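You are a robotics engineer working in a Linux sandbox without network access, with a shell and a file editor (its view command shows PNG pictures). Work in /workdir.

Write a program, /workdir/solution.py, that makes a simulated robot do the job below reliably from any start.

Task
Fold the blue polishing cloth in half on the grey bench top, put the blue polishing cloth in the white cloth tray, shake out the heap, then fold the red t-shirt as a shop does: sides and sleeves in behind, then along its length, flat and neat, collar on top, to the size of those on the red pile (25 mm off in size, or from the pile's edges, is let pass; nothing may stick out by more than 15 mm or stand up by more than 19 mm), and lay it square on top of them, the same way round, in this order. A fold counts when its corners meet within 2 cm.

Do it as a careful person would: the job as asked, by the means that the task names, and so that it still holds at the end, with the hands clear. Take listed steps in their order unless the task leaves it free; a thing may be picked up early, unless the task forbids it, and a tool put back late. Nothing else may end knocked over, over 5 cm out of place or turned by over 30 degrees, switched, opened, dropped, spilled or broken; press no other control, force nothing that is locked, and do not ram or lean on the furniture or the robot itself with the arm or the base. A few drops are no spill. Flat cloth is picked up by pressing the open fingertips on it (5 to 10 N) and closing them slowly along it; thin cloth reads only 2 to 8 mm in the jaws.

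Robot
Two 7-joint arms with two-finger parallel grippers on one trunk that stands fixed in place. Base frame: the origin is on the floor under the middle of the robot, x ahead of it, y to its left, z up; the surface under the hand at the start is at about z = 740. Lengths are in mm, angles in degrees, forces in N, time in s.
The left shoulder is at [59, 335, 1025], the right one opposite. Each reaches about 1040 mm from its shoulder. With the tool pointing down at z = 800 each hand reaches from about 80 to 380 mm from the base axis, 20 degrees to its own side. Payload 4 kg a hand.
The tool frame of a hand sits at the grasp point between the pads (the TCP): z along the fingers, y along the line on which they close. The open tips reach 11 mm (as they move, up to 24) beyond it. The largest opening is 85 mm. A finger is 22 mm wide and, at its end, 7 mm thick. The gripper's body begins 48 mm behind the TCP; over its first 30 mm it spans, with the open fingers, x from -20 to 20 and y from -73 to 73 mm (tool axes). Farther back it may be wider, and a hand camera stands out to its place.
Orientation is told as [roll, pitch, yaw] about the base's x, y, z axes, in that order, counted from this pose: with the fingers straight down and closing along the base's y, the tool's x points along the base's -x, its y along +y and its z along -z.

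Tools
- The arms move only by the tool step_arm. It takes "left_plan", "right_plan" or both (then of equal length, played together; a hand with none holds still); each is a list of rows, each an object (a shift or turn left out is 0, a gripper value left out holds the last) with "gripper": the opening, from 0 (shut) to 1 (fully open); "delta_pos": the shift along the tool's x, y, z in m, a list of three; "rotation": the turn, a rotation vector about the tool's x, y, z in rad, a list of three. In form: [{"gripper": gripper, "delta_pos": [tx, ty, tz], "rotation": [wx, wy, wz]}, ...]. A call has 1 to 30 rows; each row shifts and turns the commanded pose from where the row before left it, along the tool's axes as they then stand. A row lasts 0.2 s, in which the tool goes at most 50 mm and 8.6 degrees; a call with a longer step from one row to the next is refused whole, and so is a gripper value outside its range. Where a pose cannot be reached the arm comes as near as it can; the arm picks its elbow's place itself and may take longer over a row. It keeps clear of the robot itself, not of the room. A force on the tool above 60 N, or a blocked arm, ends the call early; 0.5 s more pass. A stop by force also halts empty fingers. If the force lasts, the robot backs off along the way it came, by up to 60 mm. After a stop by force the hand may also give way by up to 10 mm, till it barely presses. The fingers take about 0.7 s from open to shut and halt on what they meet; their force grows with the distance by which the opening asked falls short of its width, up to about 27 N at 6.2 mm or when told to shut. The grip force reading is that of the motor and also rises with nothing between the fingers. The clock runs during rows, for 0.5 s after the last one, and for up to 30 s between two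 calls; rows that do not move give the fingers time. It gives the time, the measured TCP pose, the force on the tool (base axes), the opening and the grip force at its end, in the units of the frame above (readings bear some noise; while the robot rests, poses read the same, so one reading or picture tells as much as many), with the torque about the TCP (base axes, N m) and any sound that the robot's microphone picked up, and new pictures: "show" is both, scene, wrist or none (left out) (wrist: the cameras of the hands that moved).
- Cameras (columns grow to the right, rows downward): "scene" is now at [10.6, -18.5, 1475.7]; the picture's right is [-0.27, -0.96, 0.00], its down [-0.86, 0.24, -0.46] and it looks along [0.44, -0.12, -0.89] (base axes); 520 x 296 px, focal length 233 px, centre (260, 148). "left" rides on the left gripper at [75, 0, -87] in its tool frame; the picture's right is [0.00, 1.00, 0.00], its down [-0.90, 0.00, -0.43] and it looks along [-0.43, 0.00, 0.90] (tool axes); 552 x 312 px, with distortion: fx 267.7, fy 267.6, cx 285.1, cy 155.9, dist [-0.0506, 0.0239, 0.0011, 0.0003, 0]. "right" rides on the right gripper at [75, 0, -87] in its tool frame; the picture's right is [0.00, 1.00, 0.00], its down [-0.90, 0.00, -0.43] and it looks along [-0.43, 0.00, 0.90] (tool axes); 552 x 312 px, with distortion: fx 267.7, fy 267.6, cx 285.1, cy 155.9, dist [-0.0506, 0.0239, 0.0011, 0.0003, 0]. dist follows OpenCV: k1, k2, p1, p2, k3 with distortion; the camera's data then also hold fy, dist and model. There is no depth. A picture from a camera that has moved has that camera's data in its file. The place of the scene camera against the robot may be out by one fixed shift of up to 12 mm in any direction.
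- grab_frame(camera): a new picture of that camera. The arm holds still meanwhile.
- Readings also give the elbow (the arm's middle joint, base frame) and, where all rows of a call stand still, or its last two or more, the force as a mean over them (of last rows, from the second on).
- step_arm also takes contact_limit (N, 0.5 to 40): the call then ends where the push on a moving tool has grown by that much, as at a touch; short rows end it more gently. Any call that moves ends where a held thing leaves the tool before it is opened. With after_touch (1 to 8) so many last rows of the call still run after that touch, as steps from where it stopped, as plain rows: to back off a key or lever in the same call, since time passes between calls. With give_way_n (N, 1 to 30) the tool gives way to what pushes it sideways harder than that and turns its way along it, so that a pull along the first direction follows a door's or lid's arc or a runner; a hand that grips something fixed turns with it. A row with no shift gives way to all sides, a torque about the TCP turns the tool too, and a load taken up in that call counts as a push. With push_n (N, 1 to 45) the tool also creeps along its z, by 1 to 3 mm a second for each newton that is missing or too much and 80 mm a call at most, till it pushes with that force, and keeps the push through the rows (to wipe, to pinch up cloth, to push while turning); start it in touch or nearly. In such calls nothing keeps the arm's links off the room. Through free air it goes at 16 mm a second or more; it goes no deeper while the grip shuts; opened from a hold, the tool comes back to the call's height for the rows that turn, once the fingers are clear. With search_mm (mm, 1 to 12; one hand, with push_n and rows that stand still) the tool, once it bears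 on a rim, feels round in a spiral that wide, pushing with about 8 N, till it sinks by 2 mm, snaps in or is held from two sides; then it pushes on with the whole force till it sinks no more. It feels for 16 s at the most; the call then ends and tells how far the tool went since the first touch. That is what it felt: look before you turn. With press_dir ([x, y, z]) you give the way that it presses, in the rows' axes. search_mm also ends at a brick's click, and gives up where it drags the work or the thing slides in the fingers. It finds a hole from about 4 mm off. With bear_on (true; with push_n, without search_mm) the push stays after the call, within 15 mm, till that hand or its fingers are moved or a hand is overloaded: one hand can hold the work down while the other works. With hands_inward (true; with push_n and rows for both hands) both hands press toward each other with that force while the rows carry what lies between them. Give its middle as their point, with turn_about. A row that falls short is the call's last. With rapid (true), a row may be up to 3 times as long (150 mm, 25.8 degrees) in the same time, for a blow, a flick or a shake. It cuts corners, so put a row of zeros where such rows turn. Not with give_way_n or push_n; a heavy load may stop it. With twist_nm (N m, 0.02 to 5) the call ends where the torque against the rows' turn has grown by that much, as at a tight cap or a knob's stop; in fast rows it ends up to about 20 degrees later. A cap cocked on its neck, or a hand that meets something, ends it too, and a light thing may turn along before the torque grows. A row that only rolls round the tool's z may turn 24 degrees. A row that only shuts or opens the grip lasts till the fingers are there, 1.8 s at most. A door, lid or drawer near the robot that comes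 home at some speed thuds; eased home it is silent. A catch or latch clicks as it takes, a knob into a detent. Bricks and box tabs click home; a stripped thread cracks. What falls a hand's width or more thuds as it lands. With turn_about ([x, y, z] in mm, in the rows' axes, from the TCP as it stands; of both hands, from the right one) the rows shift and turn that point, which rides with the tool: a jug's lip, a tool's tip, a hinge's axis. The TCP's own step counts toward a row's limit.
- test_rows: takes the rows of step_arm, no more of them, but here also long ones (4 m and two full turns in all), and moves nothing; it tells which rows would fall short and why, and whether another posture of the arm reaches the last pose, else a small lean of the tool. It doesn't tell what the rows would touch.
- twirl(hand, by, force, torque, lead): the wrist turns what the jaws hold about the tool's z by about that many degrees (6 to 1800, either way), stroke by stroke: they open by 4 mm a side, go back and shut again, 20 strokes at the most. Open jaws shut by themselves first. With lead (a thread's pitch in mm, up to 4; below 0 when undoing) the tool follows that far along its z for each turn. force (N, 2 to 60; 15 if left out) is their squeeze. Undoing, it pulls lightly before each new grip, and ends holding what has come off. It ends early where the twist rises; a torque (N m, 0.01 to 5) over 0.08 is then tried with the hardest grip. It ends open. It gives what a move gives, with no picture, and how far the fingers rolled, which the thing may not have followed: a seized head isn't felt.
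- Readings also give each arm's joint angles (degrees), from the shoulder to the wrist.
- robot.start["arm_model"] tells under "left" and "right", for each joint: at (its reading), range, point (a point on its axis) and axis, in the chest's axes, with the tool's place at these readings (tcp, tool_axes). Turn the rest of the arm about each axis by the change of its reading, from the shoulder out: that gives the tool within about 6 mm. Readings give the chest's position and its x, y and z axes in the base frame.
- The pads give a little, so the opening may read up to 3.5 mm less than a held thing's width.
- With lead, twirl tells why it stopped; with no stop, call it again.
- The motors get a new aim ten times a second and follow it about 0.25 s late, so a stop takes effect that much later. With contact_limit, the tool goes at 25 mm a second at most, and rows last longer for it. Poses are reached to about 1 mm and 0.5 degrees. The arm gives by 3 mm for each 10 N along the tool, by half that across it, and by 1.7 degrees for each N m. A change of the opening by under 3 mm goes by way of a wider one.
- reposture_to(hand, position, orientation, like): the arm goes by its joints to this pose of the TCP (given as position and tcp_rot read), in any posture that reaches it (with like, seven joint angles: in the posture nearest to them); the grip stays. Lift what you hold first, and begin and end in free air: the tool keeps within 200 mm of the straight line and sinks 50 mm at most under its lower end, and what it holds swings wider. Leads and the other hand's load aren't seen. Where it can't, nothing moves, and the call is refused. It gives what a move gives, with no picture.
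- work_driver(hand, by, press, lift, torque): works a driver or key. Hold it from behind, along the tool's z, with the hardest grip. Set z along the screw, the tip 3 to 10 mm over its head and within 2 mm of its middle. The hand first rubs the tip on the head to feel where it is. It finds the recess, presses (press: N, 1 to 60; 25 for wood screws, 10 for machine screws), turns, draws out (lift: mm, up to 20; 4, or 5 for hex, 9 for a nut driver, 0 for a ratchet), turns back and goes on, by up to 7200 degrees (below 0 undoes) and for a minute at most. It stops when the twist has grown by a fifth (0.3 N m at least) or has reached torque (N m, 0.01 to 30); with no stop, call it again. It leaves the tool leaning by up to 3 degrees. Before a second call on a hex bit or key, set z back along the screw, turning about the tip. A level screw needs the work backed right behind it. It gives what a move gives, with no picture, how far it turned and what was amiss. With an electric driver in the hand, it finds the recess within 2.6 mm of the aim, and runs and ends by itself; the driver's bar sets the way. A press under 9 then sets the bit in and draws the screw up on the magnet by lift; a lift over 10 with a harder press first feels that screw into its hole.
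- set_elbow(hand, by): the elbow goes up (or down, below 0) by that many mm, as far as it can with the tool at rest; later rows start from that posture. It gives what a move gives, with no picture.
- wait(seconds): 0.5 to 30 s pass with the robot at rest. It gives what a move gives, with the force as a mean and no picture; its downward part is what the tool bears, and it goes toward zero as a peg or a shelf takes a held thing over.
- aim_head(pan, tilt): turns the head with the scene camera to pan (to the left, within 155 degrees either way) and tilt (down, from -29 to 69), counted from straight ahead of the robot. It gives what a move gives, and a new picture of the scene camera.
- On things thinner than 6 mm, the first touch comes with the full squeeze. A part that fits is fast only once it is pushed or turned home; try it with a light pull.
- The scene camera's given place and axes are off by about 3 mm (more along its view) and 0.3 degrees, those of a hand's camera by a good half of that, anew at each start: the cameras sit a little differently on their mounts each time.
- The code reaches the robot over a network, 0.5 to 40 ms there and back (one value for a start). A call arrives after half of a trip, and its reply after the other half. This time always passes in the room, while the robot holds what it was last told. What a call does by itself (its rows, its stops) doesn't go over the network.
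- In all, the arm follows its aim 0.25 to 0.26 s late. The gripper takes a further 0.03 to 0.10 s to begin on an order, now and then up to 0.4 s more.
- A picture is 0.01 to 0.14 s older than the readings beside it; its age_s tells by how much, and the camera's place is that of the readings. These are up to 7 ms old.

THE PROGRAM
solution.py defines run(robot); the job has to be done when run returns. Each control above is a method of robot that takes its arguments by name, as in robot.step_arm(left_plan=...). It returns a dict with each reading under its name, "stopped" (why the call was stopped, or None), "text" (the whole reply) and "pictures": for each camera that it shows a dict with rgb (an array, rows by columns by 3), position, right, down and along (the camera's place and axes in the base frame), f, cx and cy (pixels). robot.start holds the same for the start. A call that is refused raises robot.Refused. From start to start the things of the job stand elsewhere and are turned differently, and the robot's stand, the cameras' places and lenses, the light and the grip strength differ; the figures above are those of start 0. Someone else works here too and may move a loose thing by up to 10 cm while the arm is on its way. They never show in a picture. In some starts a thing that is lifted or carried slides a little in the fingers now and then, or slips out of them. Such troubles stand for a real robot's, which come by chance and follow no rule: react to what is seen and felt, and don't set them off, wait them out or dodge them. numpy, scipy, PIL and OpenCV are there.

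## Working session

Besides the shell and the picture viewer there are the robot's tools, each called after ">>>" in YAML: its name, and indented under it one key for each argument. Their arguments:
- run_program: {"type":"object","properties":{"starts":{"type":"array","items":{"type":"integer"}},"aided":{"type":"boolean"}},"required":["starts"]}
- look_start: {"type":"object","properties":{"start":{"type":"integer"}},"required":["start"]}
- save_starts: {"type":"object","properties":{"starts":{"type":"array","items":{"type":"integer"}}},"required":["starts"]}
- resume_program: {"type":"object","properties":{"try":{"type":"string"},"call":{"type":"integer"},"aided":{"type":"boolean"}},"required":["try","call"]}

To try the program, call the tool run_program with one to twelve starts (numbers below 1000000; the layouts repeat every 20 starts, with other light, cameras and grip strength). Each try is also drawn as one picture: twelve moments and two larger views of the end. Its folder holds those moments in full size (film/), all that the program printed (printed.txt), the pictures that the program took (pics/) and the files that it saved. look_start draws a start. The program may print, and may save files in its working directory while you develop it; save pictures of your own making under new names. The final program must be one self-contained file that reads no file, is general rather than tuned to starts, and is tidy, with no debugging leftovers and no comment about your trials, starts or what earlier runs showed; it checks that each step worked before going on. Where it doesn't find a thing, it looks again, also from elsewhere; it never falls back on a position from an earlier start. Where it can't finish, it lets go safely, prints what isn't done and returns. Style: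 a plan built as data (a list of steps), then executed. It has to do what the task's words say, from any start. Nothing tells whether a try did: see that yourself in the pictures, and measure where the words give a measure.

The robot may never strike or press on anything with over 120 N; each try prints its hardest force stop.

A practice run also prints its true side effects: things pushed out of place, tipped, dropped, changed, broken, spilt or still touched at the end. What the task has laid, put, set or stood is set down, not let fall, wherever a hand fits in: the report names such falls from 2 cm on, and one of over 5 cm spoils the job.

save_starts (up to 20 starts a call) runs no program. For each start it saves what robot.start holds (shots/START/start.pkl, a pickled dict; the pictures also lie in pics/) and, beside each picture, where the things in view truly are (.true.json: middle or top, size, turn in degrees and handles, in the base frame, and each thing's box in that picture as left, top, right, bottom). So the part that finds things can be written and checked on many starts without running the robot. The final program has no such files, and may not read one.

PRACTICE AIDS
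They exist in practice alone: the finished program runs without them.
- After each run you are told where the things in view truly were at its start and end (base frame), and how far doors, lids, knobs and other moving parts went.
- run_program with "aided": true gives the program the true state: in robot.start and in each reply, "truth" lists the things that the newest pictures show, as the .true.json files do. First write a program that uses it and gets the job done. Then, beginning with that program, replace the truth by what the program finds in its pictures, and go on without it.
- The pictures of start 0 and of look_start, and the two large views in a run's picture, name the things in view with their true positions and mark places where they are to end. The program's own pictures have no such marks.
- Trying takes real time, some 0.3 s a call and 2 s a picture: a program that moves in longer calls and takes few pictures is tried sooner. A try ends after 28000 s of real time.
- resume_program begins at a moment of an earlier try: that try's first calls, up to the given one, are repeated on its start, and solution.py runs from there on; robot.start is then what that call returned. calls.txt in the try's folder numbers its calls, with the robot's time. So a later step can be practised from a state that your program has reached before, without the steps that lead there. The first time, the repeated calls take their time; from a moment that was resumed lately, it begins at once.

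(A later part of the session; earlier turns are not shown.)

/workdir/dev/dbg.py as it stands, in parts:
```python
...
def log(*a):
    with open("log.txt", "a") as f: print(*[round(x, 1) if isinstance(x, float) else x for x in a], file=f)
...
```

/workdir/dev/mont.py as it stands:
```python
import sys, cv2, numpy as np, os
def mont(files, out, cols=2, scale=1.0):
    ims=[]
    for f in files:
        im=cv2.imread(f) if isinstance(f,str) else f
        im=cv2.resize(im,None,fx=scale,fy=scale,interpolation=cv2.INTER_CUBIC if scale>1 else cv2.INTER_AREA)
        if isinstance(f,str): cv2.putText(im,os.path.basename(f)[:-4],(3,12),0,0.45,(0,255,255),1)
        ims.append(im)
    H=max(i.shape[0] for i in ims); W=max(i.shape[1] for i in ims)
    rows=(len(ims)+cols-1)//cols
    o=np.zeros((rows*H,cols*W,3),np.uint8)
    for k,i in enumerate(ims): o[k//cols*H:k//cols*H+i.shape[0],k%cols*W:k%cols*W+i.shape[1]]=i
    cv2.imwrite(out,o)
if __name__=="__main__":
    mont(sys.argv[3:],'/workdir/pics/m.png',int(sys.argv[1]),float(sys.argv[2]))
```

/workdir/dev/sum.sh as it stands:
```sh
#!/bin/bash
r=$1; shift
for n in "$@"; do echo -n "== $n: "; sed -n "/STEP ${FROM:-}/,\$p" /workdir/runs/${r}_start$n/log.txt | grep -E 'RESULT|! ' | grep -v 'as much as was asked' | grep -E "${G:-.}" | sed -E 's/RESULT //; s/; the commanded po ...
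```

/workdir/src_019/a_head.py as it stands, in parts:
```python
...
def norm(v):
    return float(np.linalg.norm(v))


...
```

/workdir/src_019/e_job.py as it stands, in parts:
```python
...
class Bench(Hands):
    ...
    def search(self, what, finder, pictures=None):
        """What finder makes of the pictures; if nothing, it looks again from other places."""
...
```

```bash
cd /workdir; G='packet|height' W=130 dev/sum.sh 020 108 109 112 114 118 119 | tr ';' '\n'; for n in 108 109 112 114 118 119; do echo $n; grep 'T folded' runs/020_start$n/log.txt; done; cd dev; K=123 C=6 python pv.py 020 108 109 112 114 118 119
```

```text
== 108: packet off [ -9. -6. -13. 2.] size [ 3. 15.] out 8.5 neck 3.4 [182. 3.] top 822
height 826
packet off [ -9. -6. -11. 2.] size [ 3. 13.] out 7.6 neck 2.9 [182. 4.] top 819
height 821
packet off [ -9. -6. -13. 2.] size [ 3. 15.] out 8.3 neck 2.7 [182. 2.] top 818
height 821

== 109: packet off [-2. 5. -7. 11.] size [ 7. 18.] out 8.0 neck 1.7 [188. 6.] top 819
height 823
packet off [-3. 6. -7. 11.] size [ 9. 18.] out 7.7 neck 1.3 [188. 6.] top 819
height 823
packet off [-3. 7. -8. 12.] size [10. 20.] out 8.0 neck 1.6 [190. 6.] top 819
height 823

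== 112: packet off [-2. 9. -6. 8.] size [11. 14.] out 4.3 neck 2.1 [195. -8.] top 819
height 823
packet off [-2. 11. -6. 11.] size [13. 17.] out 4.5 neck 2.1 [196. -7.] top 818
height 822
packet off [-3. 9. -5. 12.] size [12. 17.] out 4.5 neck 2.2 [196. -5.] top 818
height 822

== 114: packet off [ -1. 10. -12. 9.] size [11. 21.] out 6.2 neck 1.8 [193. 6.] top 824
height 826
packet off [ -1. 10. -12. 11.] size [11. 24.] out 6.8 neck 1.8 [194. 8.] top 820
height 824
packet off [ -1. 10. -12. 12.] size [11. 25.] out 7.5 neck 1.8 [194. 7.] top 820

== 118: packet off [-6. 4. -8. 8.] size [10. 16.] out 5.8 neck 1.9 [186. 5.] top 821
height 825
packet off [-6. 6. -7. 10.] size [12. 17.] out 7.2 neck 2.0 [188. 6.] top 820
height 823
packet off [-6. 6. -8. 10.] size [12. 18.] out 7.0 neck 2.0 [188. 6.] top 820
height 822

== 119: packet off [ -5. -0. -21. -0.] size [ 5. 21.] out 4.5 neck 3.7 [187. -18.] top 819
height 822
packet off [ -4. 5. -20. 0.] size [10. 20.] out 4.5 neck 3.2 [188. -27.] top 820
height 823
packet off [ -4. 4. -19. 1.] size [ 8. 20.] out 4.7 neck 3.2 [188. -23.] top 818
height 820

108
   T folded red t-shirt [411,-577,777] -90.0 [286.0, 372.0, 20.0]
109
   T folded red t-shirt [490,-556,777] -102.0 [286.0, 372.0, 20.0]
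112
   T folded red t-shirt [434,-525,777] -83.0 [286.0, 372.0, 20.0]
114
   T folded red t-shirt [455,-528,777] -106.0 [286.0, 372.0, 20.0]
118
   T folded red t-shirt [427,-536,777] -84.0 [286.0, 372.0, 20.0]
119
   T folded red t-shirt [497,-528,777] -73.0 [286.0, 372.0, 20.0]
```

View /workdir/pics/m.png

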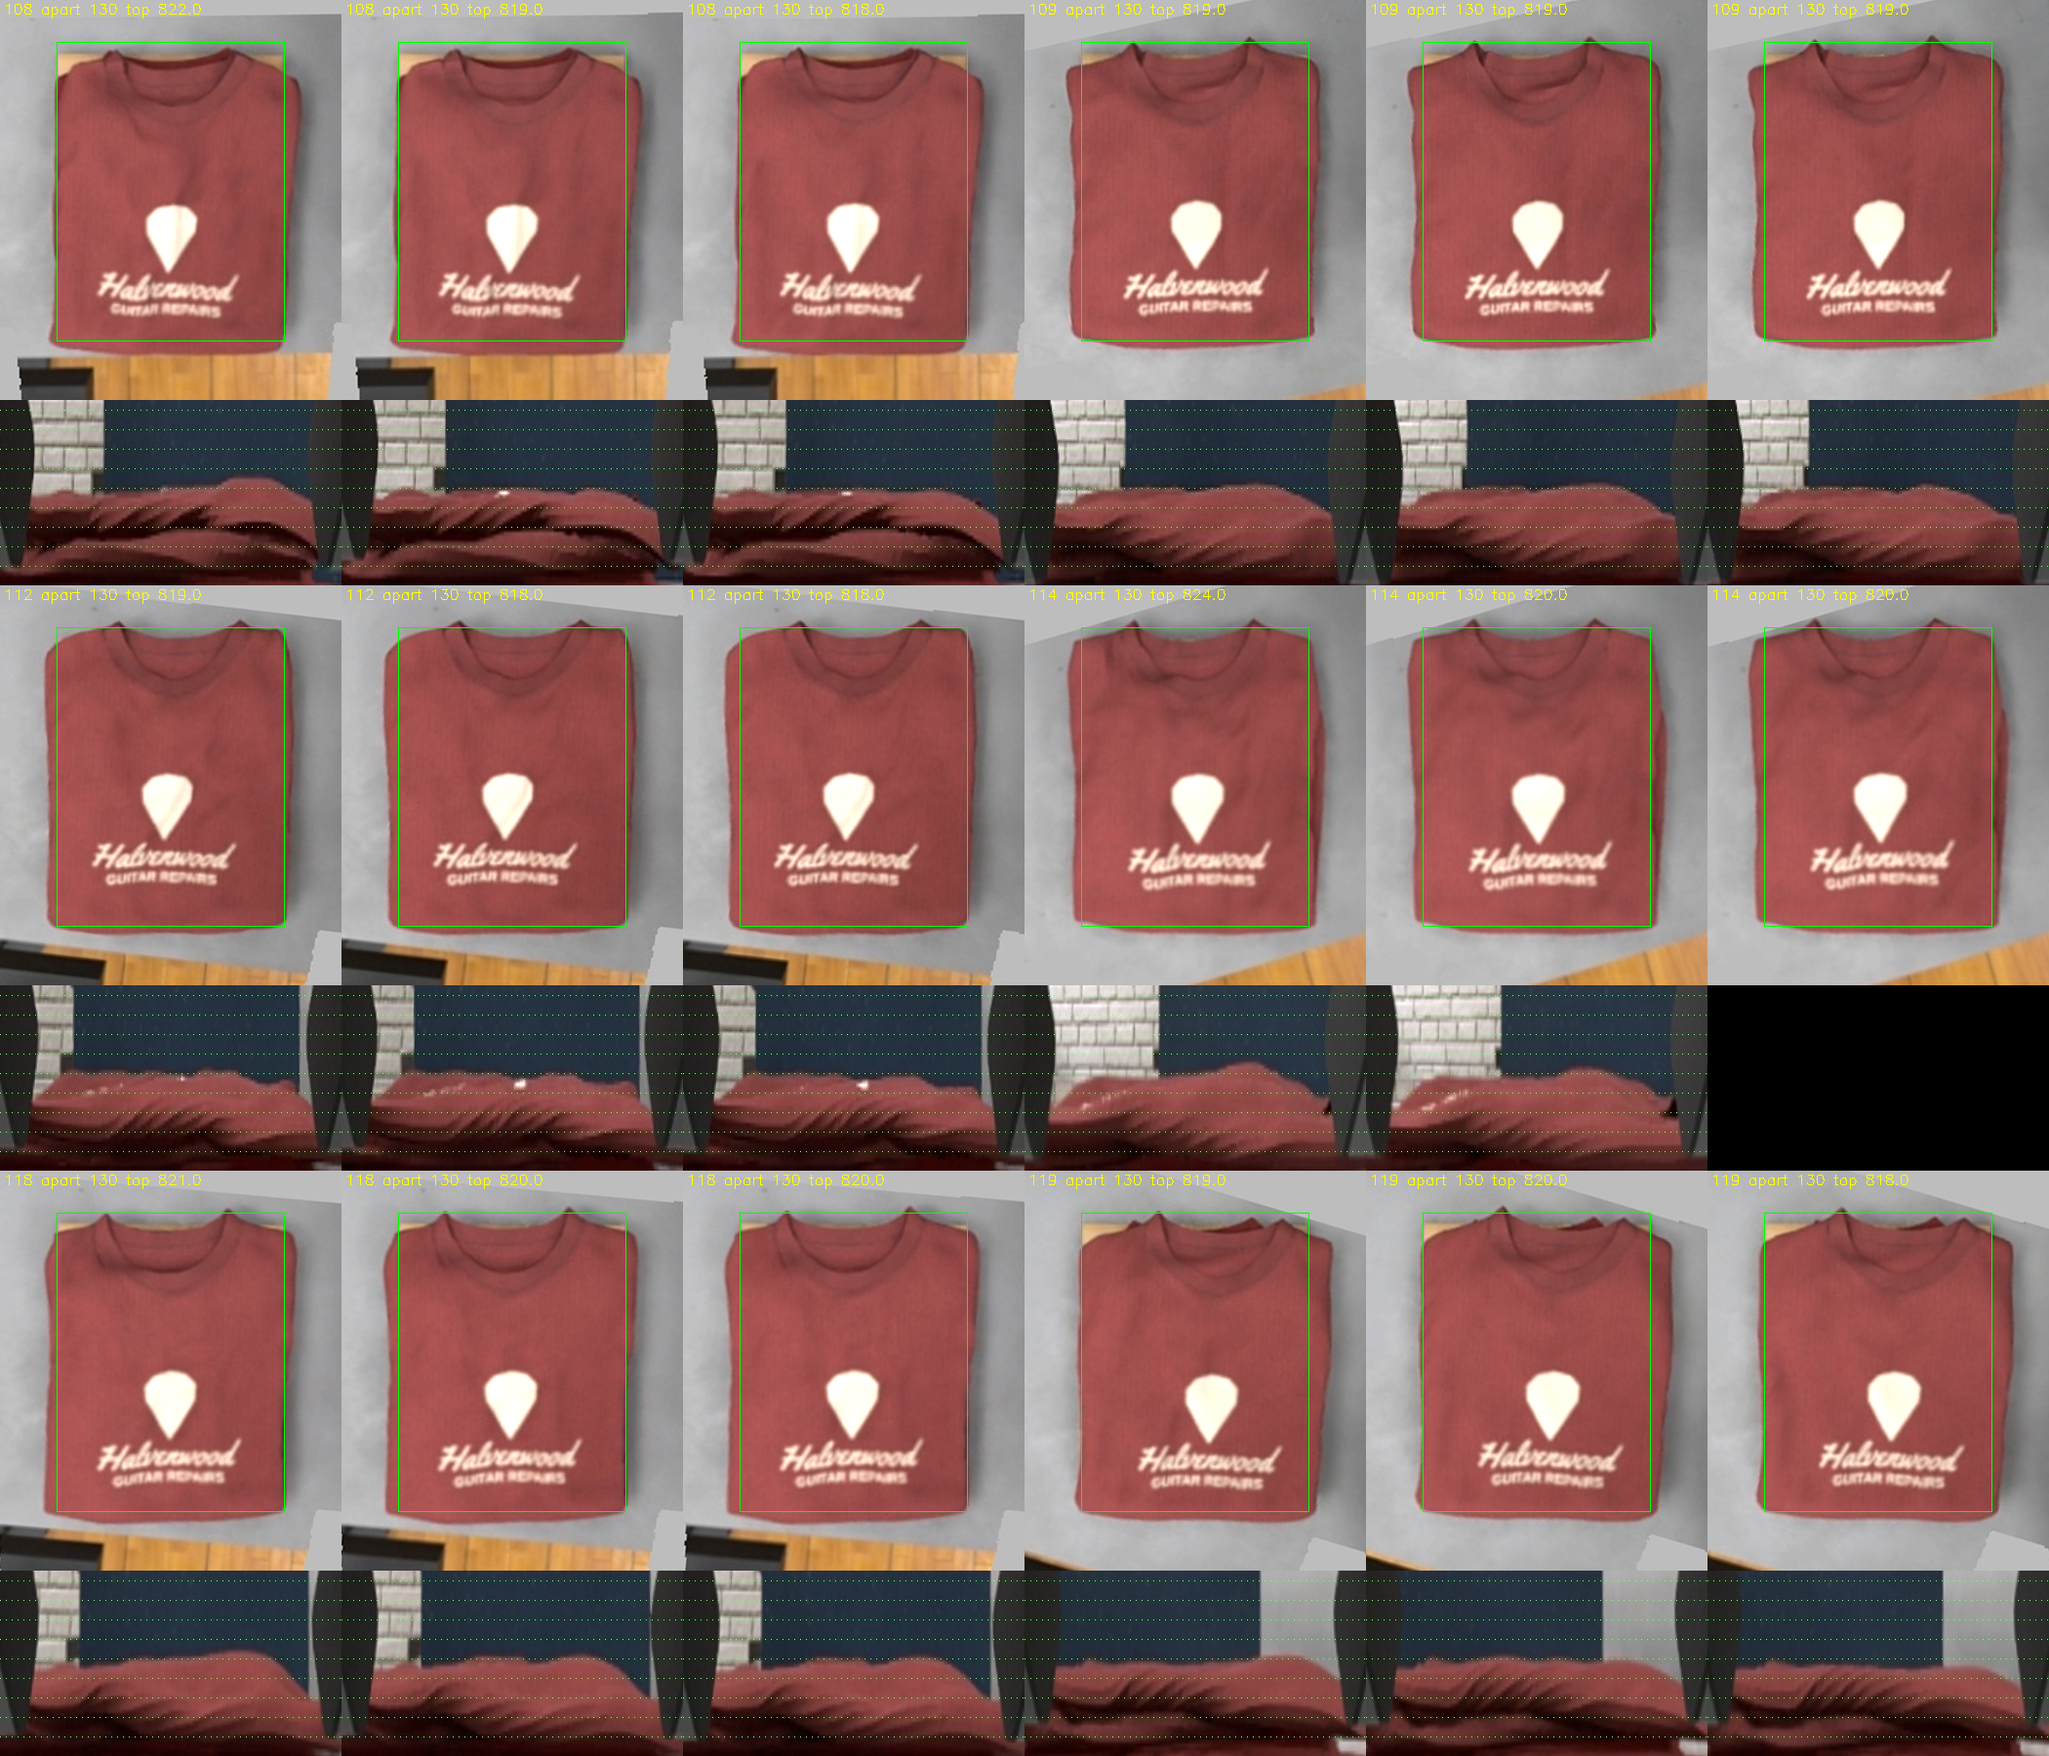

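```bash
cd /workdir; cat dev/dstat.py dev/e13.py dev/tv.py dev/dv.py; FROM=shake_out G='span|neck|width|flat|FAILED' W=60 dev/sum.sh 019 $(seq 96 107) | sed 's/packet[^;]*;//g'
```

```text
import sys,re,numpy as np,glob
for d in sorted(glob.glob(f'/workdir/runs/{sys.argv[1]}_start*')):
    out=[];C=None
    for l in open(d+'/log.txt'):
        m=re.match(r'.*T shirt (\S+) neck (\S+)',l)
        if m: C=np.array(eval(m[1]),float)[:,:2]
        if l.startswith('RESULT span'):
            e=np.array([325,-275.]); D=np.linalg.norm(C-e,axis=1); i=D.argmin(); o=np.argsort(-D)
            out.append(f"{'hHSs'[i]}{D[i]:.0f}>{'hHSs'[o[0]]}{D[o[0]]:.0f},{'hHSs'[o[1]]}{D[o[1]]:.0f}={float(l.split()[-1]):.0f}")
        if l.startswith('RESULT width'): out.append('w%.0f'%float(l.split()[-1]))
        if l.startswith('RESULT neck'): p=l.split(); out.append(f"[{p[2]} {float(p[3]):.0f} {p[-1]}]")
        if 'FAILED shake' in l: out.append('FAIL')
    print(d[-2:],' '.join(out))

_v = start_no() % 12
V = dict(sleeve=[300, 325][_v % 2])

def log_side(j, picture):
    a, z = np.meshgrid(np.arange(-200, 200, 400 / 350), np.arange(865, 770, -.5))
    P = j.pile.centre * (1, 1, 0) + a[..., None] * j.pile.way + z[..., None] * UP
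    im = np.clip(picture.warp(picture.colour, picture.project(P)) * 120, 0, 255).astype(np.uint8)[..., ::-1].copy()
    im[10::20, ::6] = (0, 255, 0)
    cv2.imwrite(f"side{_N[0]}.jpg", im, [1, 97])

LIMIT = 3000
Bench.time_left = lambda j: 9999 if time.time() - _T0 < LIMIT else -1
def check(j):
    for f in (j.check_square, j.check_flat):
        try: f()
        except Failed as e: log("RESULT no:", e)
def more(j):
    rows = np.linspace(42 - j.pile.length / 2, j.pile.length / 2 - 25, 7)
    j.pat([(a, 98, 60) for a in rows] + [(a, 0, 70) for a in rows[-2::-1]] + [(a, -98, 60) for a in rows])
def stereo(j):
    for a, l in ((0, -70), (0, 0), (0, 70), (60, 0)):
        j.look(right=j.view_pose("right", j.pile.point(a, l), 300, heading(j.pile.way)))
        log("stereo", _N[0])
PLAN[9] = Step("", [check, ShirtJob.smooth_packet, check, more, check, stereo])

class Stop(Exception): pass
def _stop(*a): raise Stop()
ClothJob.open_cloth = _stop
_run = run
def run(robot):
    try: _run(robot)
    except Stop: log("RESULT stop")
"""top views with the true corners: tv.py scale cols run:start:view ..."""
import sys,re,cv2,glob,numpy as np
from mont import mont
def truth(d,v):
    last=None
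    for l in open(d+'/log.txt'):
        if ' T shirt [' in l: last=l
        if 'see '+v in l: break
    if not last: return []
    m=re.match(r'.*shirt (\S+) neck (\S+)',last); return eval(m[1])+[eval(m[2])]
def px(p): return (538-p[1])/2,(1026-p[0])/2
if __name__=='__main__':
    s=float(sys.argv[1]); ims=[]
    for a in sys.argv[3:]:
        run,n,v=a.split(':'); d=glob.glob(f'/workdir/runs/{run}_start{n}')[0]
        f=sorted(glob.glob(d+'/v*_shirt.jpg'))[int(v)] if v[0]!='v' else glob.glob(f'{d}/{v}_*.jpg')[0]; v=f.split('/')[-1][:-4]
        im=cv2.resize(cv2.imread(f)[:int(__import__("os").environ.get("H",430)),:460],None,fx=s,fy=s,interpolation=cv2.INTER_CUBIC if s>1 else cv2.INTER_AREA)
        for p,t in zip(truth(d,v),'hHSsN'):
            q=tuple(int(x*s) for x in px(p)); cv2.circle(im,q,2,(0,255,0),-1); cv2.putText(im,t,(q[0]+3,q[1]),0,0.4,(0,255,0),1)
        cv2.putText(im,n+' '+v[:4],(3,im.shape[0]-4),0,0.4,(0,255,255),1); ims.append(im[int(s*int(__import__("os").environ.get("H0",0))):])
    mont(ims,'/workdir/pics/m.png',int(sys.argv[2]))
import json, glob, sys, pickle, os
sys.path.insert(0,'/workdir/dev')
for _f in sorted(glob.glob('/workdir/src/*.py')): exec(compile(open(_f).read(),_f,'exec'))
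np.set_printoptions(precision=1, suppress=True, linewidth=200)
from mont import mont
def show(ims,cols=2,scale=1): mont([i[...,::-1] if not isinstance(i,str) else i for i in ims],'/workdir/pics/m.png',cols,scale)
class R0:
    def __init__(s,n): s.start=pickle.load(open(f'/workdir/shots/{n}/start.pkl','rb'))
def img(c): return np.ascontiguousarray(np.clip(c*128,0,255).astype(np.uint8)[::-1,::-1])
_A=None
class Pic(Picture):
    def unhidden(self,size,arms,camera):
        global _A
        _A=_A or Arms(R0(0))
        return Picture.unhidden(Picture(_A.robot.start['pictures'][camera],_A,camera),size,_A,camera) if camera!='scene' else np.ones(size,np.float32)
def pics_of(d):
    """call number -> loader"""
    calls=[int(l.split()[0]) for l in open(d+'/calls.txt') if 'grab_frame' in l or 'aim_head' in l]
    return dict(zip(calls,[f for f in sorted(glob.glob(d+'/pics/*.png')) if '/000_' not in f]))
def load(f):
    j=json.load(open(f[:-3]+'json')); j['rgb']=cv2.imread(f)[...,::-1]; return Pic(j,None,f.split('_')[-1][:-4])
== 96: span 729;width 767;neck 3.6 -49 area 187 up;flat 5.0 -93 up hem -677 51 471 area 311;FAILED lay_flat the t-shirt does not come to lie flat;span 779;width 778;neck 2.3 41 area 223 down;span 754;width 759;neck 3.4 -45 area 208 up;flat 4.5 -94 up hem -678 49 470 area 305;flat 3.4 -94 up hem -673 60 476 area 307;
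== 97: FAILED shake_out the robot stopped (stopped in row 3 (left h;FAILED shake_out the red t-shirt is not to be seen;FAILED shake_out the red t-shirt is not to be seen;FAILED shake_out the red t-shirt is not to be seen;FAILED shake_out the red t-shirt is not to be seen;FAILED shake_out the red t-shirt is not to be seen;FAILED shake_out the red t-shirt is not to be seen;FAILED shake_out the red t-shirt is not to be seen;FAILED shake_out the red t-shirt is not to be seen;FAILED shake_out the red t-shirt is not to be seen;FAILED shake_out the red t-shirt is not to be seen;FAILED shake_out the red t-shirt is not to be seen;
== 98: span 668;span 684;span 691;span 563;span 677;width 671;neck 7.3 7.2 area 198 down;span 733;width 740;neck 7.1 34 area 219 down;span 722;width 711;neck 6.5 -19 area 184 down;span 731;width 741;neck 5.0 -22 area 228 up;span 679;span 696;FAILED shake_out it takes too long;
== 99: span 756;width 755;neck 3.1 -42 area 220 up;flat 2.2 -93 up hem -669 45 466 area 304;
== 100: span 759;width 757;neck 4.2 -22 area 228 up;span 676;span 660;span 681;span 758;width 779;neck 4.7 40 area 234 down;span 758;width 760;neck 5.3 -43 area 207 up;span 688;span 660;span 668;span 558;span 737;width 761;neck 4.3 53 area 178 down;FAILED shake_out it takes too long;
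== 101: span 742;width 737;neck 3.3 -43 area 223 up;flat 2.1 -95 up hem -666 34 469 area 307;
== 102: span 699;span 681;span 759;width 757;neck 4.2 45 area 165 down;span 694;span 692;span 679;span 678;span 746;width 723;neck 5.0 32 area 190 down;span 693;span 728;width 758;neck 4.2 41 area 243 up;flat 3.3 -98 up hem -674 -42 461 area 301;
== 103: span 669;span 717;span 718;width 746;neck 3.0 41 area 232 up;flat 1.2 -96 up hem -663 -38 461 area 296;
== 104: span 731;width 743;neck 3.2 -45 area 196 down;span 679;width 729;neck 2.4 -48 area 203 down;span 737;width 737;neck 2.5 -44 area 198 up;flat 2.4 -93 up hem -675 19 449 area 307;
== 105: span 671;span 690;span 703;FAILED shake_out the robot stopped (stopped in row 21 (left ;span 746;width 755;neck 5.1 23 area 228 up;span 765;width 785;neck 3.4 -42 area 214 up;flat 2.4 -94 up hem -669 36 472 area 304;
== 106: span 755;width 784;neck 3.3 -46 area 199 up;flat 3.2 -91 up hem -669 53 463 area 297;
== 107: span 763;width 788;neck 2.9 -43 area 206 up;flat 1.9 -95 up hem -675 36 459 area 303;
```

```bash
cd /workdir; FROM=shake_out G='span|neck|width|flat|FAILED|turned' W=60 dev/sum.sh 020 $(seq 108 119) | sed 's/packet[^;]*;//g'; grep -A25 'FAILED check_square' runs/020_start114/log.txt | cut -c1-200
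```

```text
== 108: span 661;span 760;width 789;neck 2.3 -42 area 211 up;flat 2.2 -94 up hem -671 44 460 area 309;FAILED return_tray the right hand holds nothing;FAILED check_stowed the blue cloth does not lie folded in th;FAILED check_stowed the blue cloth does not lie folded in th;
== 109: span 712;span 688;span 692;span 763;width 759;neck 3.9 -40 area 227 up;flat 3.6 -94 up hem -669 33 476 area 301;
== 110: 
== 111: span 667;span 680;span 659;span 699;span 696;width 732;neck 3.3 44 area 202 down;turned 6.7 88 True 177;FAILED turn_face_up the t-shirt does not come to lie face up;span 645;span 673;span 675;span 492;span 661;width 670;neck 4.6 -50 area 183 down;span 696;span 678;span 670;span 668;span 693;width 690;neck 6.8 -62 area 223 down;span 707;FAILED shake_out it takes too long;
== 112: span 665;span 725;width 750;neck 2.1 -42 area 236 down;turned 6.6 93 True 187;FAILED turn_face_up the t-shirt does not come to lie face up;span 676;span 675;span 661;span 651;span 656;width 691;neck 3.2 -36 area 180 down;turned 6.2 85 True 184;FAILED turn_face_up the t-shirt does not come to lie face up;span 706;span 752;width 783;neck 2.9 -38 area 214 up;flat 2.0 -89 up hem -658 56 459 area 301;
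== 113: span 673;span 678;span 659;span 631;span 653;width 648;neck 5.6 -38 area 157 down;span 670;span 703;span 736;width 774;neck 4.6 44 area 211 down;turned 6.2 87 True 175;FAILED turn_face_up the t-shirt does not come to lie face up;span 703;span 665;span 649;span 690;FAILED shake_out the robot stopped (stopped in row 20 (left ;span 736;width 738;neck 6.9 49 area 191 down;span 717;span 739;width 790;neck 2.7 -43 area 201 down;turned 3.3 87 False 188;FAILED turn_face_up the t-shirt does not come to lie face up;
== 114: span 662;span 623;span 653;span 690;span 691;width 678;neck 6.9 -65 area 229 down;span 719;width 763;neck 3.3 35 area 210 up;flat 2.4 -95 up hem -667 -8.3 472 area 304;FAILED check_square the t-shirt does not lie neat and square;span 697;span 695;span 676;span 651;span 641;width 670;neck 6.5 28 area 198 down;FAILED shake_out it takes too long;
== 115: span 668;span 702;span 634;span 678;span 715;width 729;neck 5.9 44 area 175 down;span 679;span 673;span 650;span 611;span 666;width 668;neck 5.3 -76 area 196 down;span 673;span 694;span 669;span 631;span 706;width 698;neck 3.1 -57 area 163 up;flat 5.0 -103 up hem -623 -60 458 area 271;FAILED lay_flat the t-shirt does not come to lie flat;span 699;span 659;FAILED shake_out it takes too long;
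== 116: span 669;span 686;span 644;span 676;span 686;width 690;neck 6.8 1.9 area 220 up;span 719;width 752;neck 6.1 -48 area 216 up;span 653;span 685;span 679;span 654;span 697;width 707;neck 5.7 53 area 172 up;span 682;span 678;span 648;span 507;span 681;width 704;neck 6.1 -28 area 147 down;FAILED shake_out it takes too long;
== 117: 
== 118: span 686;span 663;span 682;span 655;span 749;width 758;neck 2.3 -41 area 226 down;turned 6.7 93 True 187;FAILED turn_face_up the t-shirt does not come to lie face up;span 724;width 737;neck 5.0 -46 area 197 down;span 726;width 726;neck 3.1 -45 area 215 down;turned 5.8 92 True 185;FAILED turn_face_up the t-shirt does not come to lie face up;span 736;width 783;neck 3.6 -47 area 228 up;flat 2.3 -95 up hem -669 25 466 area 308;
== 119: span 657;span 718;span 682;span 726;width 794;neck 3.2 -45 area 213 up;flat 2.5 -94 up hem -675 29 457 area 304;
RESULT FAILED check_square the t-shirt does not lie neat and square on the pile
STEP let_go 302
[303 3536s t=728.3] attempt/let_go 3 | l [502,467,1177] F[-0.7,-0.1,1.3] o50.3 j[-56,35,-42,53,-14,106,95] | r [411,-526,1240] F[0.0,0.5,0.2] o50.6 j[-91,16,-80,66,12,95,17]
[304 3536s t=729.0] attempt/let_go 1 | l [503,468,1179] F[0.5,0.3,0.1] o50.3 j[-56,35,-42,52,-14,106,95] | r [411,-526,1241] F[0.7,-0.1,-0.7] o50.6 j[-91,16,-80,66,12,96,17]
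STEP shake_out 304
[305 3537s t=729.9] unstack/begin 1 | l [501,467,1177] F[0.6,0.1,0.7] o85.4 j[-57,34,-43,53,-14,105,95]
[306 3540s t=734.4] begin/reposture reposture_to | r [532,-488,949] F[-0.9,0.3,0.4] o50.6 j[-21,30,-4,84,3,66,-2]
[307 3541s t=735.6] pinch/begin 1 | r [532,-487,949] F[-0.6,-0.7,0.3] o85.4 j[-21,30,-4,84,3,65,-2]
[308 3544s t=736.9] unstack/pinch 4 | r [530,-485,825] F[0.2,-0.6,0.5] o70.3 j[-21,40,-4,94,3,47,-2]
[309 3552s t=737.9] unstack/pinch 2 | r [532,-488,817] F[-1.2,1.5,2.0] o70.3 j[-21,41,-4,93,3,46,-2]
   T shirt [[579,-502,794],[541,-627,797],[536,-549,794],[516,-518,794]] neck [616,-568,789] top 817.0 open 0.3
[310 3561s t=738.6] pinch/press 1 | r [533,-489,814] F[-1.3,0.9,2.6] o70.9 j[-21,41,-4,93,3,46,-2]
[311 3570s t=739.3] pinch/press 1 | r [534,-490,814] F[-0.6,0.7,3.6] o70.9 j[-21,41,-4,93,3,46,-2]
[312 3578s t=740.0] pinch/press 1 | r [534,-490,812] F[-2.2,2.4,7.2] o71.2 j[-21,41,-4,93,3,46,-2]
[313 3640s t=743.5] pinch/stroke 15 | r [535,-491,822] F[0.4,-0.4,5.2] o10.8 j[-21,40,-3,93,3,46,-2]
   T shirt [[579,-511,800],[542,-626,797],[540,-535,793],[521,-504,791]] neck [614,-566,789] top 832.0 open 0.3
[314 3665s t=745.4] unstack/carry 7 | r [533,-489,1026] F[0.1,-0.5,-1.4] o10.8 j[-21,27,-3,75,2,78,-1]
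   T shirt [[575,-512,1000],[565,-604,806],[548,-539,869],[523,-499,981]] neck [587,-500,943] top 1032.0 open 0.2
[315 3740s t=752.7] unstack/carry 30 | r [566,64,1168] F[0.3,0.0,-1.3] o9.6 j[4,20,-47,85,32,36,-26]
   T shirt [[618,84,1174],[695,101,755],[663,57,791],[597,82,1130]] neck [634,50,1110] top 1192.0 open 0.1
[316 3776s t=755.0] unstack/carry 9 | r [520,-101,798] F[0.2,-0.4,2.8] o9.6 j[14,38,-18,113,48,14,-44]
   T shirt [[570,-82,789],[694,111,744],[675,70,749],[541,-101,757]] neck [596,-89,776] top 830.0 open 0.2
[317 3804s t=758.3] unstack/release 10 | r [524,-129,953] F[0.0,0.9,0.4] o59.6 j[-10,26,-44,104,30,40,-22]
   T shirt [[567,-90,798],[695,110,743],[676,71,747],[535,-102,764]] neck [595,-84,777] top 830.0 open 0.2
[318 3808s t=765.2] begin/reposture reposture_to | r [501,-325,1173] F[-0.6,0.3,-0.4] o59.6 j[-34,19,-15,72,-31,95,98]
[319 3809s t=765.9] overview/begin 1 | l [502,467,1177] F[-0.4,-0.6,0.3] o85.4 j[-57,34,-42,53,-14,105,95] | r [500,-325,1172] F[-0.5,-0.5,0.7] o84.9 j[-34,19,-15,73,-32,94,98]
```

```bash
cd /workdir; sed -i 's/e=np.array(\[325,-275.\])/e=np.array([325,-275.] if int(sys.argv[1])>19 else [345,-240.])/' dev/dstat.py; for r in 017 018 019; do echo $r; python dev/dstat.py $r; done; grep -n "top, end" src_0*/g_shirt.py | grep vec
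```

```text
017
72 
73 
74 
75 
76 
77 
78 
79 
80 
81 
82 
83 
018
84 S35>h681,s474=721 h28>S637,s479=732 w735 [6.8 -32 down] s45>H691,S646=736 H11>s558,S525=714 s109>H550,h500=653 FAIL s67>H592,S509=667 H30>s583,S475=688 s133>H628,h572=664 FAIL H78>s513,S355=646 s251>h599,H496=680
85 S41>s610,h559=689 s14>S658,H643=710 S19>h663,s584=734 w743 [4.4 -32 down] s44>H649,S649=728 H70>s549,S537=693 s188>H658,h569=723 w728 [6.5 62 down] h20>S645,s482=717 S239>H629,h624=704 h61>s462,S429=686 s233>H651,h516=704 w711 [6.7 66 down]
86 S51>h698,s614=755 w794 [3.1 -42 up]
87 S106>h647,s568=734 h42>S694,s489=751 w740 [2.8 52 down] S60>h661,s558=688 h47>S656,s482=728 w746 [3.7 47 down] S65>h669,s580=699 h44>S638,s507=722 w746 [6.1 32 down] s27>S511,h229=576 S80>h693,s522=733 w740 [2.6 -48 up]
88 h65>S665,H423=696 S52>h697,s621=746 w768 [4.2 -40 up]
89 S38>s616,h553=675 s29>H648,S639=707 H14>s536,S444=684 s143>H649,h543=683 w729 [6.9 51 down] S47>s659,h632=711 s21>H611,S527=705 H62>s641,h433=691 w712 [4.2 41 up]
90 S42>h676,s460=736 h32>S725,s511=754 w774 [2.6 41 down] S62>s652,h637=722 s10>H739,S574=760 w784 [2.8 -44 down] S45>h678,s658=715 s21>S558,H357=648 S38>s612,h601=679 s15>H714,S579=760 w773 [2.3 -39 down] S36>h674,s649=714
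91 S40>s622,h613=678 s34>H698,S652=743 w762 [3.1 -42 down] S56>h652,s634=704 h40>S719,s501=752 w748 [3.8 43 down] S47>s659,h599=704 s28>H685,S604=719 w726 [4.2 -41 down] S57>h639,s606=682 h35>S716,s489=748 w770 [4.6 46 down] S35>s635,h597=710
92 S39>h673,s550=742 w732 [3.3 -43 up]
93 
94 S59>h705,s612=760 w772 [3.7 -42 up]
95 S43>h702,s610=753 w748 [4.4 -41 up] s42>H625,S554=722 H41>s651,h418=700 s40>H652,S613=727 w709 [4.3 -36 down] S36>h678,s651=718 h37>S708,H392=736 w733 [3.8 41 down] S36>h730,s624=771 w766 [3.6 -43 up]
019
00 S23>h726,s587=760 w758 [4.2 -22 up] s17>H665,S644=676 H12>s616,h460=660 s22>S642,H606=681 h30>S715,H409=758 w779 [4.7 40 down] S36>h733,s588=758 w760 [5.3 -44 up] s275>H637,h630=689 H67>s631,S542=661 s26>H635,S623=668 S118>h520,s430=559 h19>S638,s454=737 w761 [4.3 53 down] FAIL
01 S13>h720,s616=743 w737 [3.3 -44 up]
02 h71>S676,H418=700 S16>h639,s515=681 h23>S747,s526=759 w758 [4.2 46 down] s22>S659,H653=695 H37>s636,S531=692 s235>h637,H617=680 S52>h643,s594=678 h11>S670,s447=746 w724 [5.0 32 down] s189>H658,h595=693 H22>s713,S397=728 w758 [4.2 41 up]
03 S23>s627,h593=670 s12>H689,S672=718 H9>s696,S415=718 w747 [3.0 42 up]
04 S53>h712,s616=732 w744 [3.2 -45 down] s64>H653,S554=679 w730 [2.4 -48 down] S20>h706,s606=737 w738 [2.5 -44 up]
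05 S13>s624,h602=671 s8>H670,S663=690 S17>s673,h634=704 FAIL H17>s702,S415=747 w756 [5.1 23 up] S15>h741,s658=765 w786 [3.4 -43 up]
06 S36>h716,s641=755 w785 [3.3 -46 up]
07 S27>h727,s627=763 w788 [2.9 -43 up]
96 S52>h705,s606=729 w768 [3.6 -50 up] h19>S759,s534=780 w779 [2.3 41 down] S42>h730,s566=754 w759 [3.4 -45 up]
97 FAIL FAIL FAIL FAIL FAIL FAIL FAIL FAIL FAIL FAIL FAIL FAIL
98 h68>S647,H356=668 S8>h634,s633=684 s4>H660,S619=691 S143>h539,s533=563 s12>S618,H591=678 w672 [7.3 7 down] h56>S708,H437=733 w741 [7.1 35 down] S161>h693,H550=722 w712 [6.5 -19 down] S13>h706,s628=731 w742 [5.0 -23 up] s16>S648,H626=680 S13>s677,h658=697 FAIL
99 S25>h719,s612=757 w755 [3.1 -42 up]
src_009/g_shirt.py:22:        top, end = vec(770, 470, BENCH_Z + 830), vec(410, -260, BENCH_Z + 10)
src_012/g_shirt.py:22:        top, end = vec(*V["top"], BENCH_Z + 830), vec(350, -270, BENCH_Z + 10)
src_015/g_shirt.py:18:        top, end = vec(880, 440, BENCH_Z + 830), vec(350, -270, BENCH_Z + 10)
src_018/g_shirt.py:18:        top, end = vec(880, 440, BENCH_Z + 830), vec(350, -270, BENCH_Z + 10)
src_019/g_shirt.py:23:        top, end = vec(865, 490, BENCH_Z + 830), vec(345, -240, BENCH_Z + 10)
```

```bash
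cd /workdir; cat > dev/dstat2.py <<'E'
import sys,re,numpy as np,glob
for run in sys.argv[1:]:
  for d in sorted(glob.glob(f'/workdir/runs/{run}_start*')):
    C=None; seq=[]; L=open(d+'/log.txt').read().split('\n')
    for i,l in enumerate(L):
        m=re.match(r'.*T shirt (\S+) neck (\S+)',l)
        if m:
            C=np.array(eval(m[1])+[eval(m[2])],float)
            if 'draw_out/carry' in call: seq.append((P,C))
        if l.startswith('['):
            call=l; m=re.search(r'\| l (\S+)',l)
            if m: P=np.array(eval(m[1]),float)
        if 'draw_out/pinch' in l: seq=[]
        if l.startswith('RESULT span'):
            top=[s for s in seq if s[0][2]>1500 and s[0][0]>780]
            if not top: continue
            P1,C1=top[-1]; P2,C2=seq[-1]
            D1=np.linalg.norm(C1-P1,axis=1); D2=np.linalg.norm((C2-P2)[:,:2],axis=1)
            print(d[-3:],'hHSsN'[D1.argmin()],'hang',D1.round().astype(int),'laid',(D2-D1).round().astype(int),l.split()[-1])
E
python dev/dstat2.py 018 019 | sort -k2,2 -s | sed 's/  */ /g'
```

```text
Traceback (most recent call last):
  File "/workdir/dev/dstat2.py", line 9, in <module>
    if 'draw_out/carry' in call: seq.append((P,C))
                           ^^^^
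NameError: name 'call' is not defined. Did you mean: 'all'?
```

```bash
cd /workdir; sed -i "s/C=None; seq=\[\];/C=None; call=''; seq=[];/" dev/dstat2.py; python dev/dstat2.py 018 019 | sort -k2,2 -s | sed 's/  */ /g'
```

```text
t84 H hang [393 25 566 750 685] laid [ -26 -11 -22 -175 -42] 713.9
t84 H hang [429 26 513 732 639] laid [ -32 -23 -19 -129 -43] 687.8
t84 H hang [216 83 453 578 622] laid [-20 -18 -77 -47 -30] 645.9
t85 H hang [392 94 588 745 690] laid [ -20 -20 -34 -176 -38] 693.4
t85 H hang [ 28 12 550 523 657] laid [ -4 0 -98 -36 -57] 686.0
t87 H hang [443 15 555 55 411] laid [-203 -1 -24 -20 -36] 576.3
t89 H hang [396 28 513 705 654] laid [ -28 -16 -54 -151 -34] 684.5
t89 H hang [472 92 461 718 615] laid [-28 -32 -29 -65 -85] 691.2
t95 H hang [457 50 429 722 586] laid [-22 -12 -27 -53 -37] 699.8
100 H hang [462 22 29 695 364] laid [ -7 -4 -6 -82 -92] 660.1
100 H hang [257 106 601 666 664] laid [-24 -4 -56 -34 -93] 660.8
102 H hang [396 31 555 740 670] laid [-130 2 -26 -105 -44] 692.0
102 H hang [375 31 556 738 681] laid [-129 -11 -160 -26 -119] 728.2
103 H hang [439 22 421 758 660] laid [-172 -15 -9 -63 -28] 718.2
105 H hang [389 27 501 709 648] laid [-121 -24 -89 -9 -50] 746.9
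t84 N hang [589 705 498 174 138] laid [-19 -89 -20 -9 -1] 653.2
t84 N hang [624 666 359 273 23] laid [ -9 -153 -16 -11 -18] 680.0
t85 N hang [624 692 307 196 38] laid [-39 -15 52 7 41] 722.7
t85 N hang [742 681 282 450 68] laid [-104 -36 -29 -32 -6] 704.1
t85 N hang [646 695 389 291 30] laid [-112 -26 -53 -36 -15] 704.3
t89 N hang [616 729 503 179 140] laid [-52 -62 -59 -13 -34] 683.3
100 N hang [689 727 410 288 55] laid [-63 -93 -4 -16 -2] 688.8
102 N hang [651 720 452 255 82] laid [ -17 -105 -38 -22 -23] 679.5
102 N hang [669 717 427 265 60] laid [-77 -62 -42 -79 -25] 693.4
t98 N hang [728 678 305 413 38] laid [ -38 -130 -145 -17 -11] 722.1
t84 S hang [740 528 54 529 153] laid [ -41 -105 -24 -32 -22] 720.9
t85 S hang [728 521 16 636 305] laid [-150 -58 -13 -12 -22] 688.8
t85 S hang [775 548 17 711 390] laid [ -94 -35 0 -112 -84] 734.5
t86 S hang [762 542 24 672 341] laid [-47 -20 1 -38 -13] 755.0
t87 S hang [757 531 24 660 334] laid [-40 -17 0 -19 -13] 734.4
t87 S hang [769 567 75 620 270] laid [-93 -33 -32 -45 -15] 687.9
t87 S hang [771 552 54 625 261] laid [-84 -24 -14 -25 -8] 698.8
t87 S hang [756 554 47 550 182] laid [-42 -44 1 -11 -3] 732.8
t88 S hang [772 550 29 698 350] laid [-53 -14 -1 -59 -29] 745.8
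t89 S hang [730 527 26 639 303] laid [-159 -23 -19 -9 -15] 675.0
t89 S hang [791 559 27 690 356] laid [-140 -134 -2 -12 -9] 711.2
t90 S hang [750 522 38 533 159] laid [-56 -88 0 -51 -17] 735.8
t90 S hang [773 526 26 674 334] laid [-121 -12 -1 -10 -4] 722.3
t90 S hang [779 550 27 691 357] laid [-83 -29 -7 -13 -19] 715.3
t90 S hang [670 425 43 653 359] laid [-52 -83 -27 -26 -22] 679.4
t90 S hang [779 543 30 683 361] laid [-86 -31 -11 -17 -10] 714.2
t91 S hang [732 527 21 640 306] laid [-97 -15 -13 -2 -16] 677.9
t91 S hang [740 518 42 685 347] laid [-66 -29 -8 -32 -19] 704.5
t91 S hang [772 542 23 687 335] laid [-159 -16 -4 -13 -5] 704.3
t91 S hang [708 488 55 653 352] laid [-47 -41 -9 -30 -18] 681.8
t91 S hang [763 534 5 686 337] laid [-153 -27 -2 -33 -8] 710.4
t92 S hang [745 539 22 654 312] laid [-49 -63 -17 -87 -58] 742.5
t94 S hang [757 532 23 663 338] laid [-33 -15 2 -28 -10] 759.8
t95 S hang [738 526 21 636 304] laid [-17 -51 -14 -13 -18] 752.9
t95 S hang [798 557 28 702 362] laid [-102 -16 -4 -37 -17] 718.4
t95 S hang [778 542 12 699 364] laid [-31 -21 -2 -53 -55] 770.9
100 S hang [747 531 20 648 317] laid [-24 -80 -15 -65 -63] 759.8
100 S hang [756 548 44 612 263] laid [-26 -48 -15 -27 -7] 758.4
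100 S hang [592 378 131 572 311] laid [ -72 -22 -10 -142 -38] 558.9
101 S hang [742 526 24 646 320] laid [-25 -25 -16 -33 -29] 742.9
102 S hang [752 531 16 663 324] laid [-113 -99 -4 -149 -25] 681.2
102 S hang [689 462 30 650 329] laid [-48 -3 0 -58 -58] 678.4
103 S hang [731 531 19 643 307] laid [-135 -61 -16 -14 -29] 669.5
104 S hang [733 514 55 614 264] laid [ -27 -112 -2 -5 0] 731.5
104 S hang [774 561 45 625 280] laid [-70 -34 -21 -20 -22] 737.3
105 S hang [734 531 23 644 312] laid [-131 -44 -16 -19 -42] 671.4
105 S hang [780 566 23 691 348] laid [-153 -27 0 -24 -27] 703.8
105 S hang [796 570 34 706 379] laid [-55 -23 -15 -47 -18] 765.0
106 S hang [753 538 27 662 334] laid [-38 -11 0 -24 -3] 755.2
107 S hang [757 536 21 667 340] laid [-30 -21 1 -40 -11] 763.4
t96 S hang [739 518 54 529 157] laid [-40 -99 -6 70 110] 729.0
t96 S hang [752 524 47 619 275] laid [ -27 -102 -19 -59 -17] 754.0
t98 S hang [764 539 27 704 379] laid [-130 -32 -22 -72 -64] 684.1
t98 S hang [575 338 153 572 316] laid [-43 -15 -17 -45 -13] 563.0
t98 S hang [803 571 35 709 377] laid [-99 -23 -10 -82 -32] 731.3
t98 S hang [791 554 13 696 357] laid [-137 -122 -5 -23 -16] 696.9
t99 S hang [740 529 23 644 312] laid [-22 -72 -13 -31 -40] 756.9
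t84 h hang [ 15 411 769 560 703] laid [ -10 -22 -113 -56 -52] 731.9
t85 h hang [ 36 407 730 533 688] laid [-22 -21 -66 -29 -24] 716.8
t87 h hang [ 24 429 784 564 705] laid [ -8 -115 -73 -54 -67] 751.2
t87 h hang [ 20 421 759 555 697] laid [ 1 -39 -91 -55 -42] 727.6
t87 h hang [ 16 423 769 546 693] laid [ -5 -22 -112 -22 -50] 721.8
t88 h hang [101 463 716 431 589] laid [-36 -28 -34 -17 -50] 695.6
t90 h hang [ 26 426 788 569 714] laid [-14 -14 -48 -37 -53] 753.9
t90 h hang [ 13 382 707 29 386] laid [ -7 -7 -132 -10 -61] 648.0
t91 h hang [ 30 426 760 546 680] laid [ -17 -140 -26 -31 -48] 752.2
t91 h hang [ 26 443 764 519 688] laid [ -15 -117 -33 -16 -49] 748.3
t95 h hang [ 47 463 759 501 652] laid [ -18 -61 -36 -150 -63] 736.2
100 h hang [ 21 431 756 440 663] laid [ -2 -20 -40 -58 -42] 758.4
100 h hang [ 16 386 743 543 670] laid [ -2 -82 -108 -92 -12] 737.0
102 h hang [ 82 463 716 437 593] laid [-21 -49 -43 -28 -41] 699.6
102 h hang [ 25 458 772 536 695] laid [ -7 -38 -27 -14 -51] 759.4
102 h hang [ 23 437 764 538 689] laid [-18 -71 -95 -91 -76] 746.0
t96 h hang [ 19 467 790 550 708] laid [ -2 -22 -34 -19 -76] 779.7
t98 h hang [ 91 452 686 369 533] laid [-34 -97 -40 -49 -16] 668.4
t98 h hang [ 89 458 727 462 633] laid [-36 -25 -24 -60 -52] 733.1
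t84 s hang [550 777 709 29 378] laid [-19 -69 -43 -11 -11] 735.7
t84 s hang [392 609 563 23 283] laid [ 3 3 -39 0 -36] 667.4
t84 s hang [630 762 554 178 189] laid [ -38 -116 -26 -31 -20] 663.9
t85 s hang [560 785 708 20 378] laid [ -69 -122 -34 -14 -17] 710.0
t85 s hang [560 789 700 31 364] laid [ -80 -120 -34 -4 -19] 727.8
t89 s hang [536 772 685 15 356] laid [-106 -104 -31 -8 -13] 706.6
t89 s hang [547 777 706 22 377] laid [ -12 -144 -157 -10 -45] 705.1
t90 s hang [581 798 729 10 386] laid [ -25 -42 -133 -1 -9] 759.7
t90 s hang [541 774 699 19 380] laid [ -33 -46 -102 -6 -35] 759.5
t91 s hang [555 788 696 26 363] laid [-73 -73 -33 -7 -9] 743.4
t91 s hang [544 775 701 8 378] laid [-20 -78 -81 -4 -43] 718.9
t95 s hang [567 787 699 17 366] laid [ -86 -138 -126 -2 -23] 722.2
t95 s hang [546 780 690 30 367] laid [-176 -106 -60 -3 -17] 726.8
100 s hang [571 791 683 26 353] laid [ -32 -124 -38 -6 -23] 676.2
100 s hang [495 729 686 29 354] laid [ -70 -123 -45 -9 -13] 681.2
100 s hang [551 763 653 47 318] laid [ -47 -130 -32 -27 -26] 668.1
102 s hang [559 779 701 26 378] laid [ -62 -128 -45 -4 -18] 694.8
103 s hang [550 786 697 23 364] laid [-46 -98 -25 -5 -16] 717.7
104 s hang [545 719 574 73 253] laid [-60 -69 -24 -17 -15] 679.1
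105 s hang [553 786 700 26 370] laid [ -51 -116 -37 -10 -12] 690.2
t98 s hang [539 772 691 20 364] laid [-103 -113 -72 -7 -44] 691.2
t98 s hang [527 754 672 19 338] laid [ -33 -165 -55 -5 -21] 677.9
t98 s hang [553 772 691 23 353] laid [ -31 -149 -46 1 -38] 679.7
```

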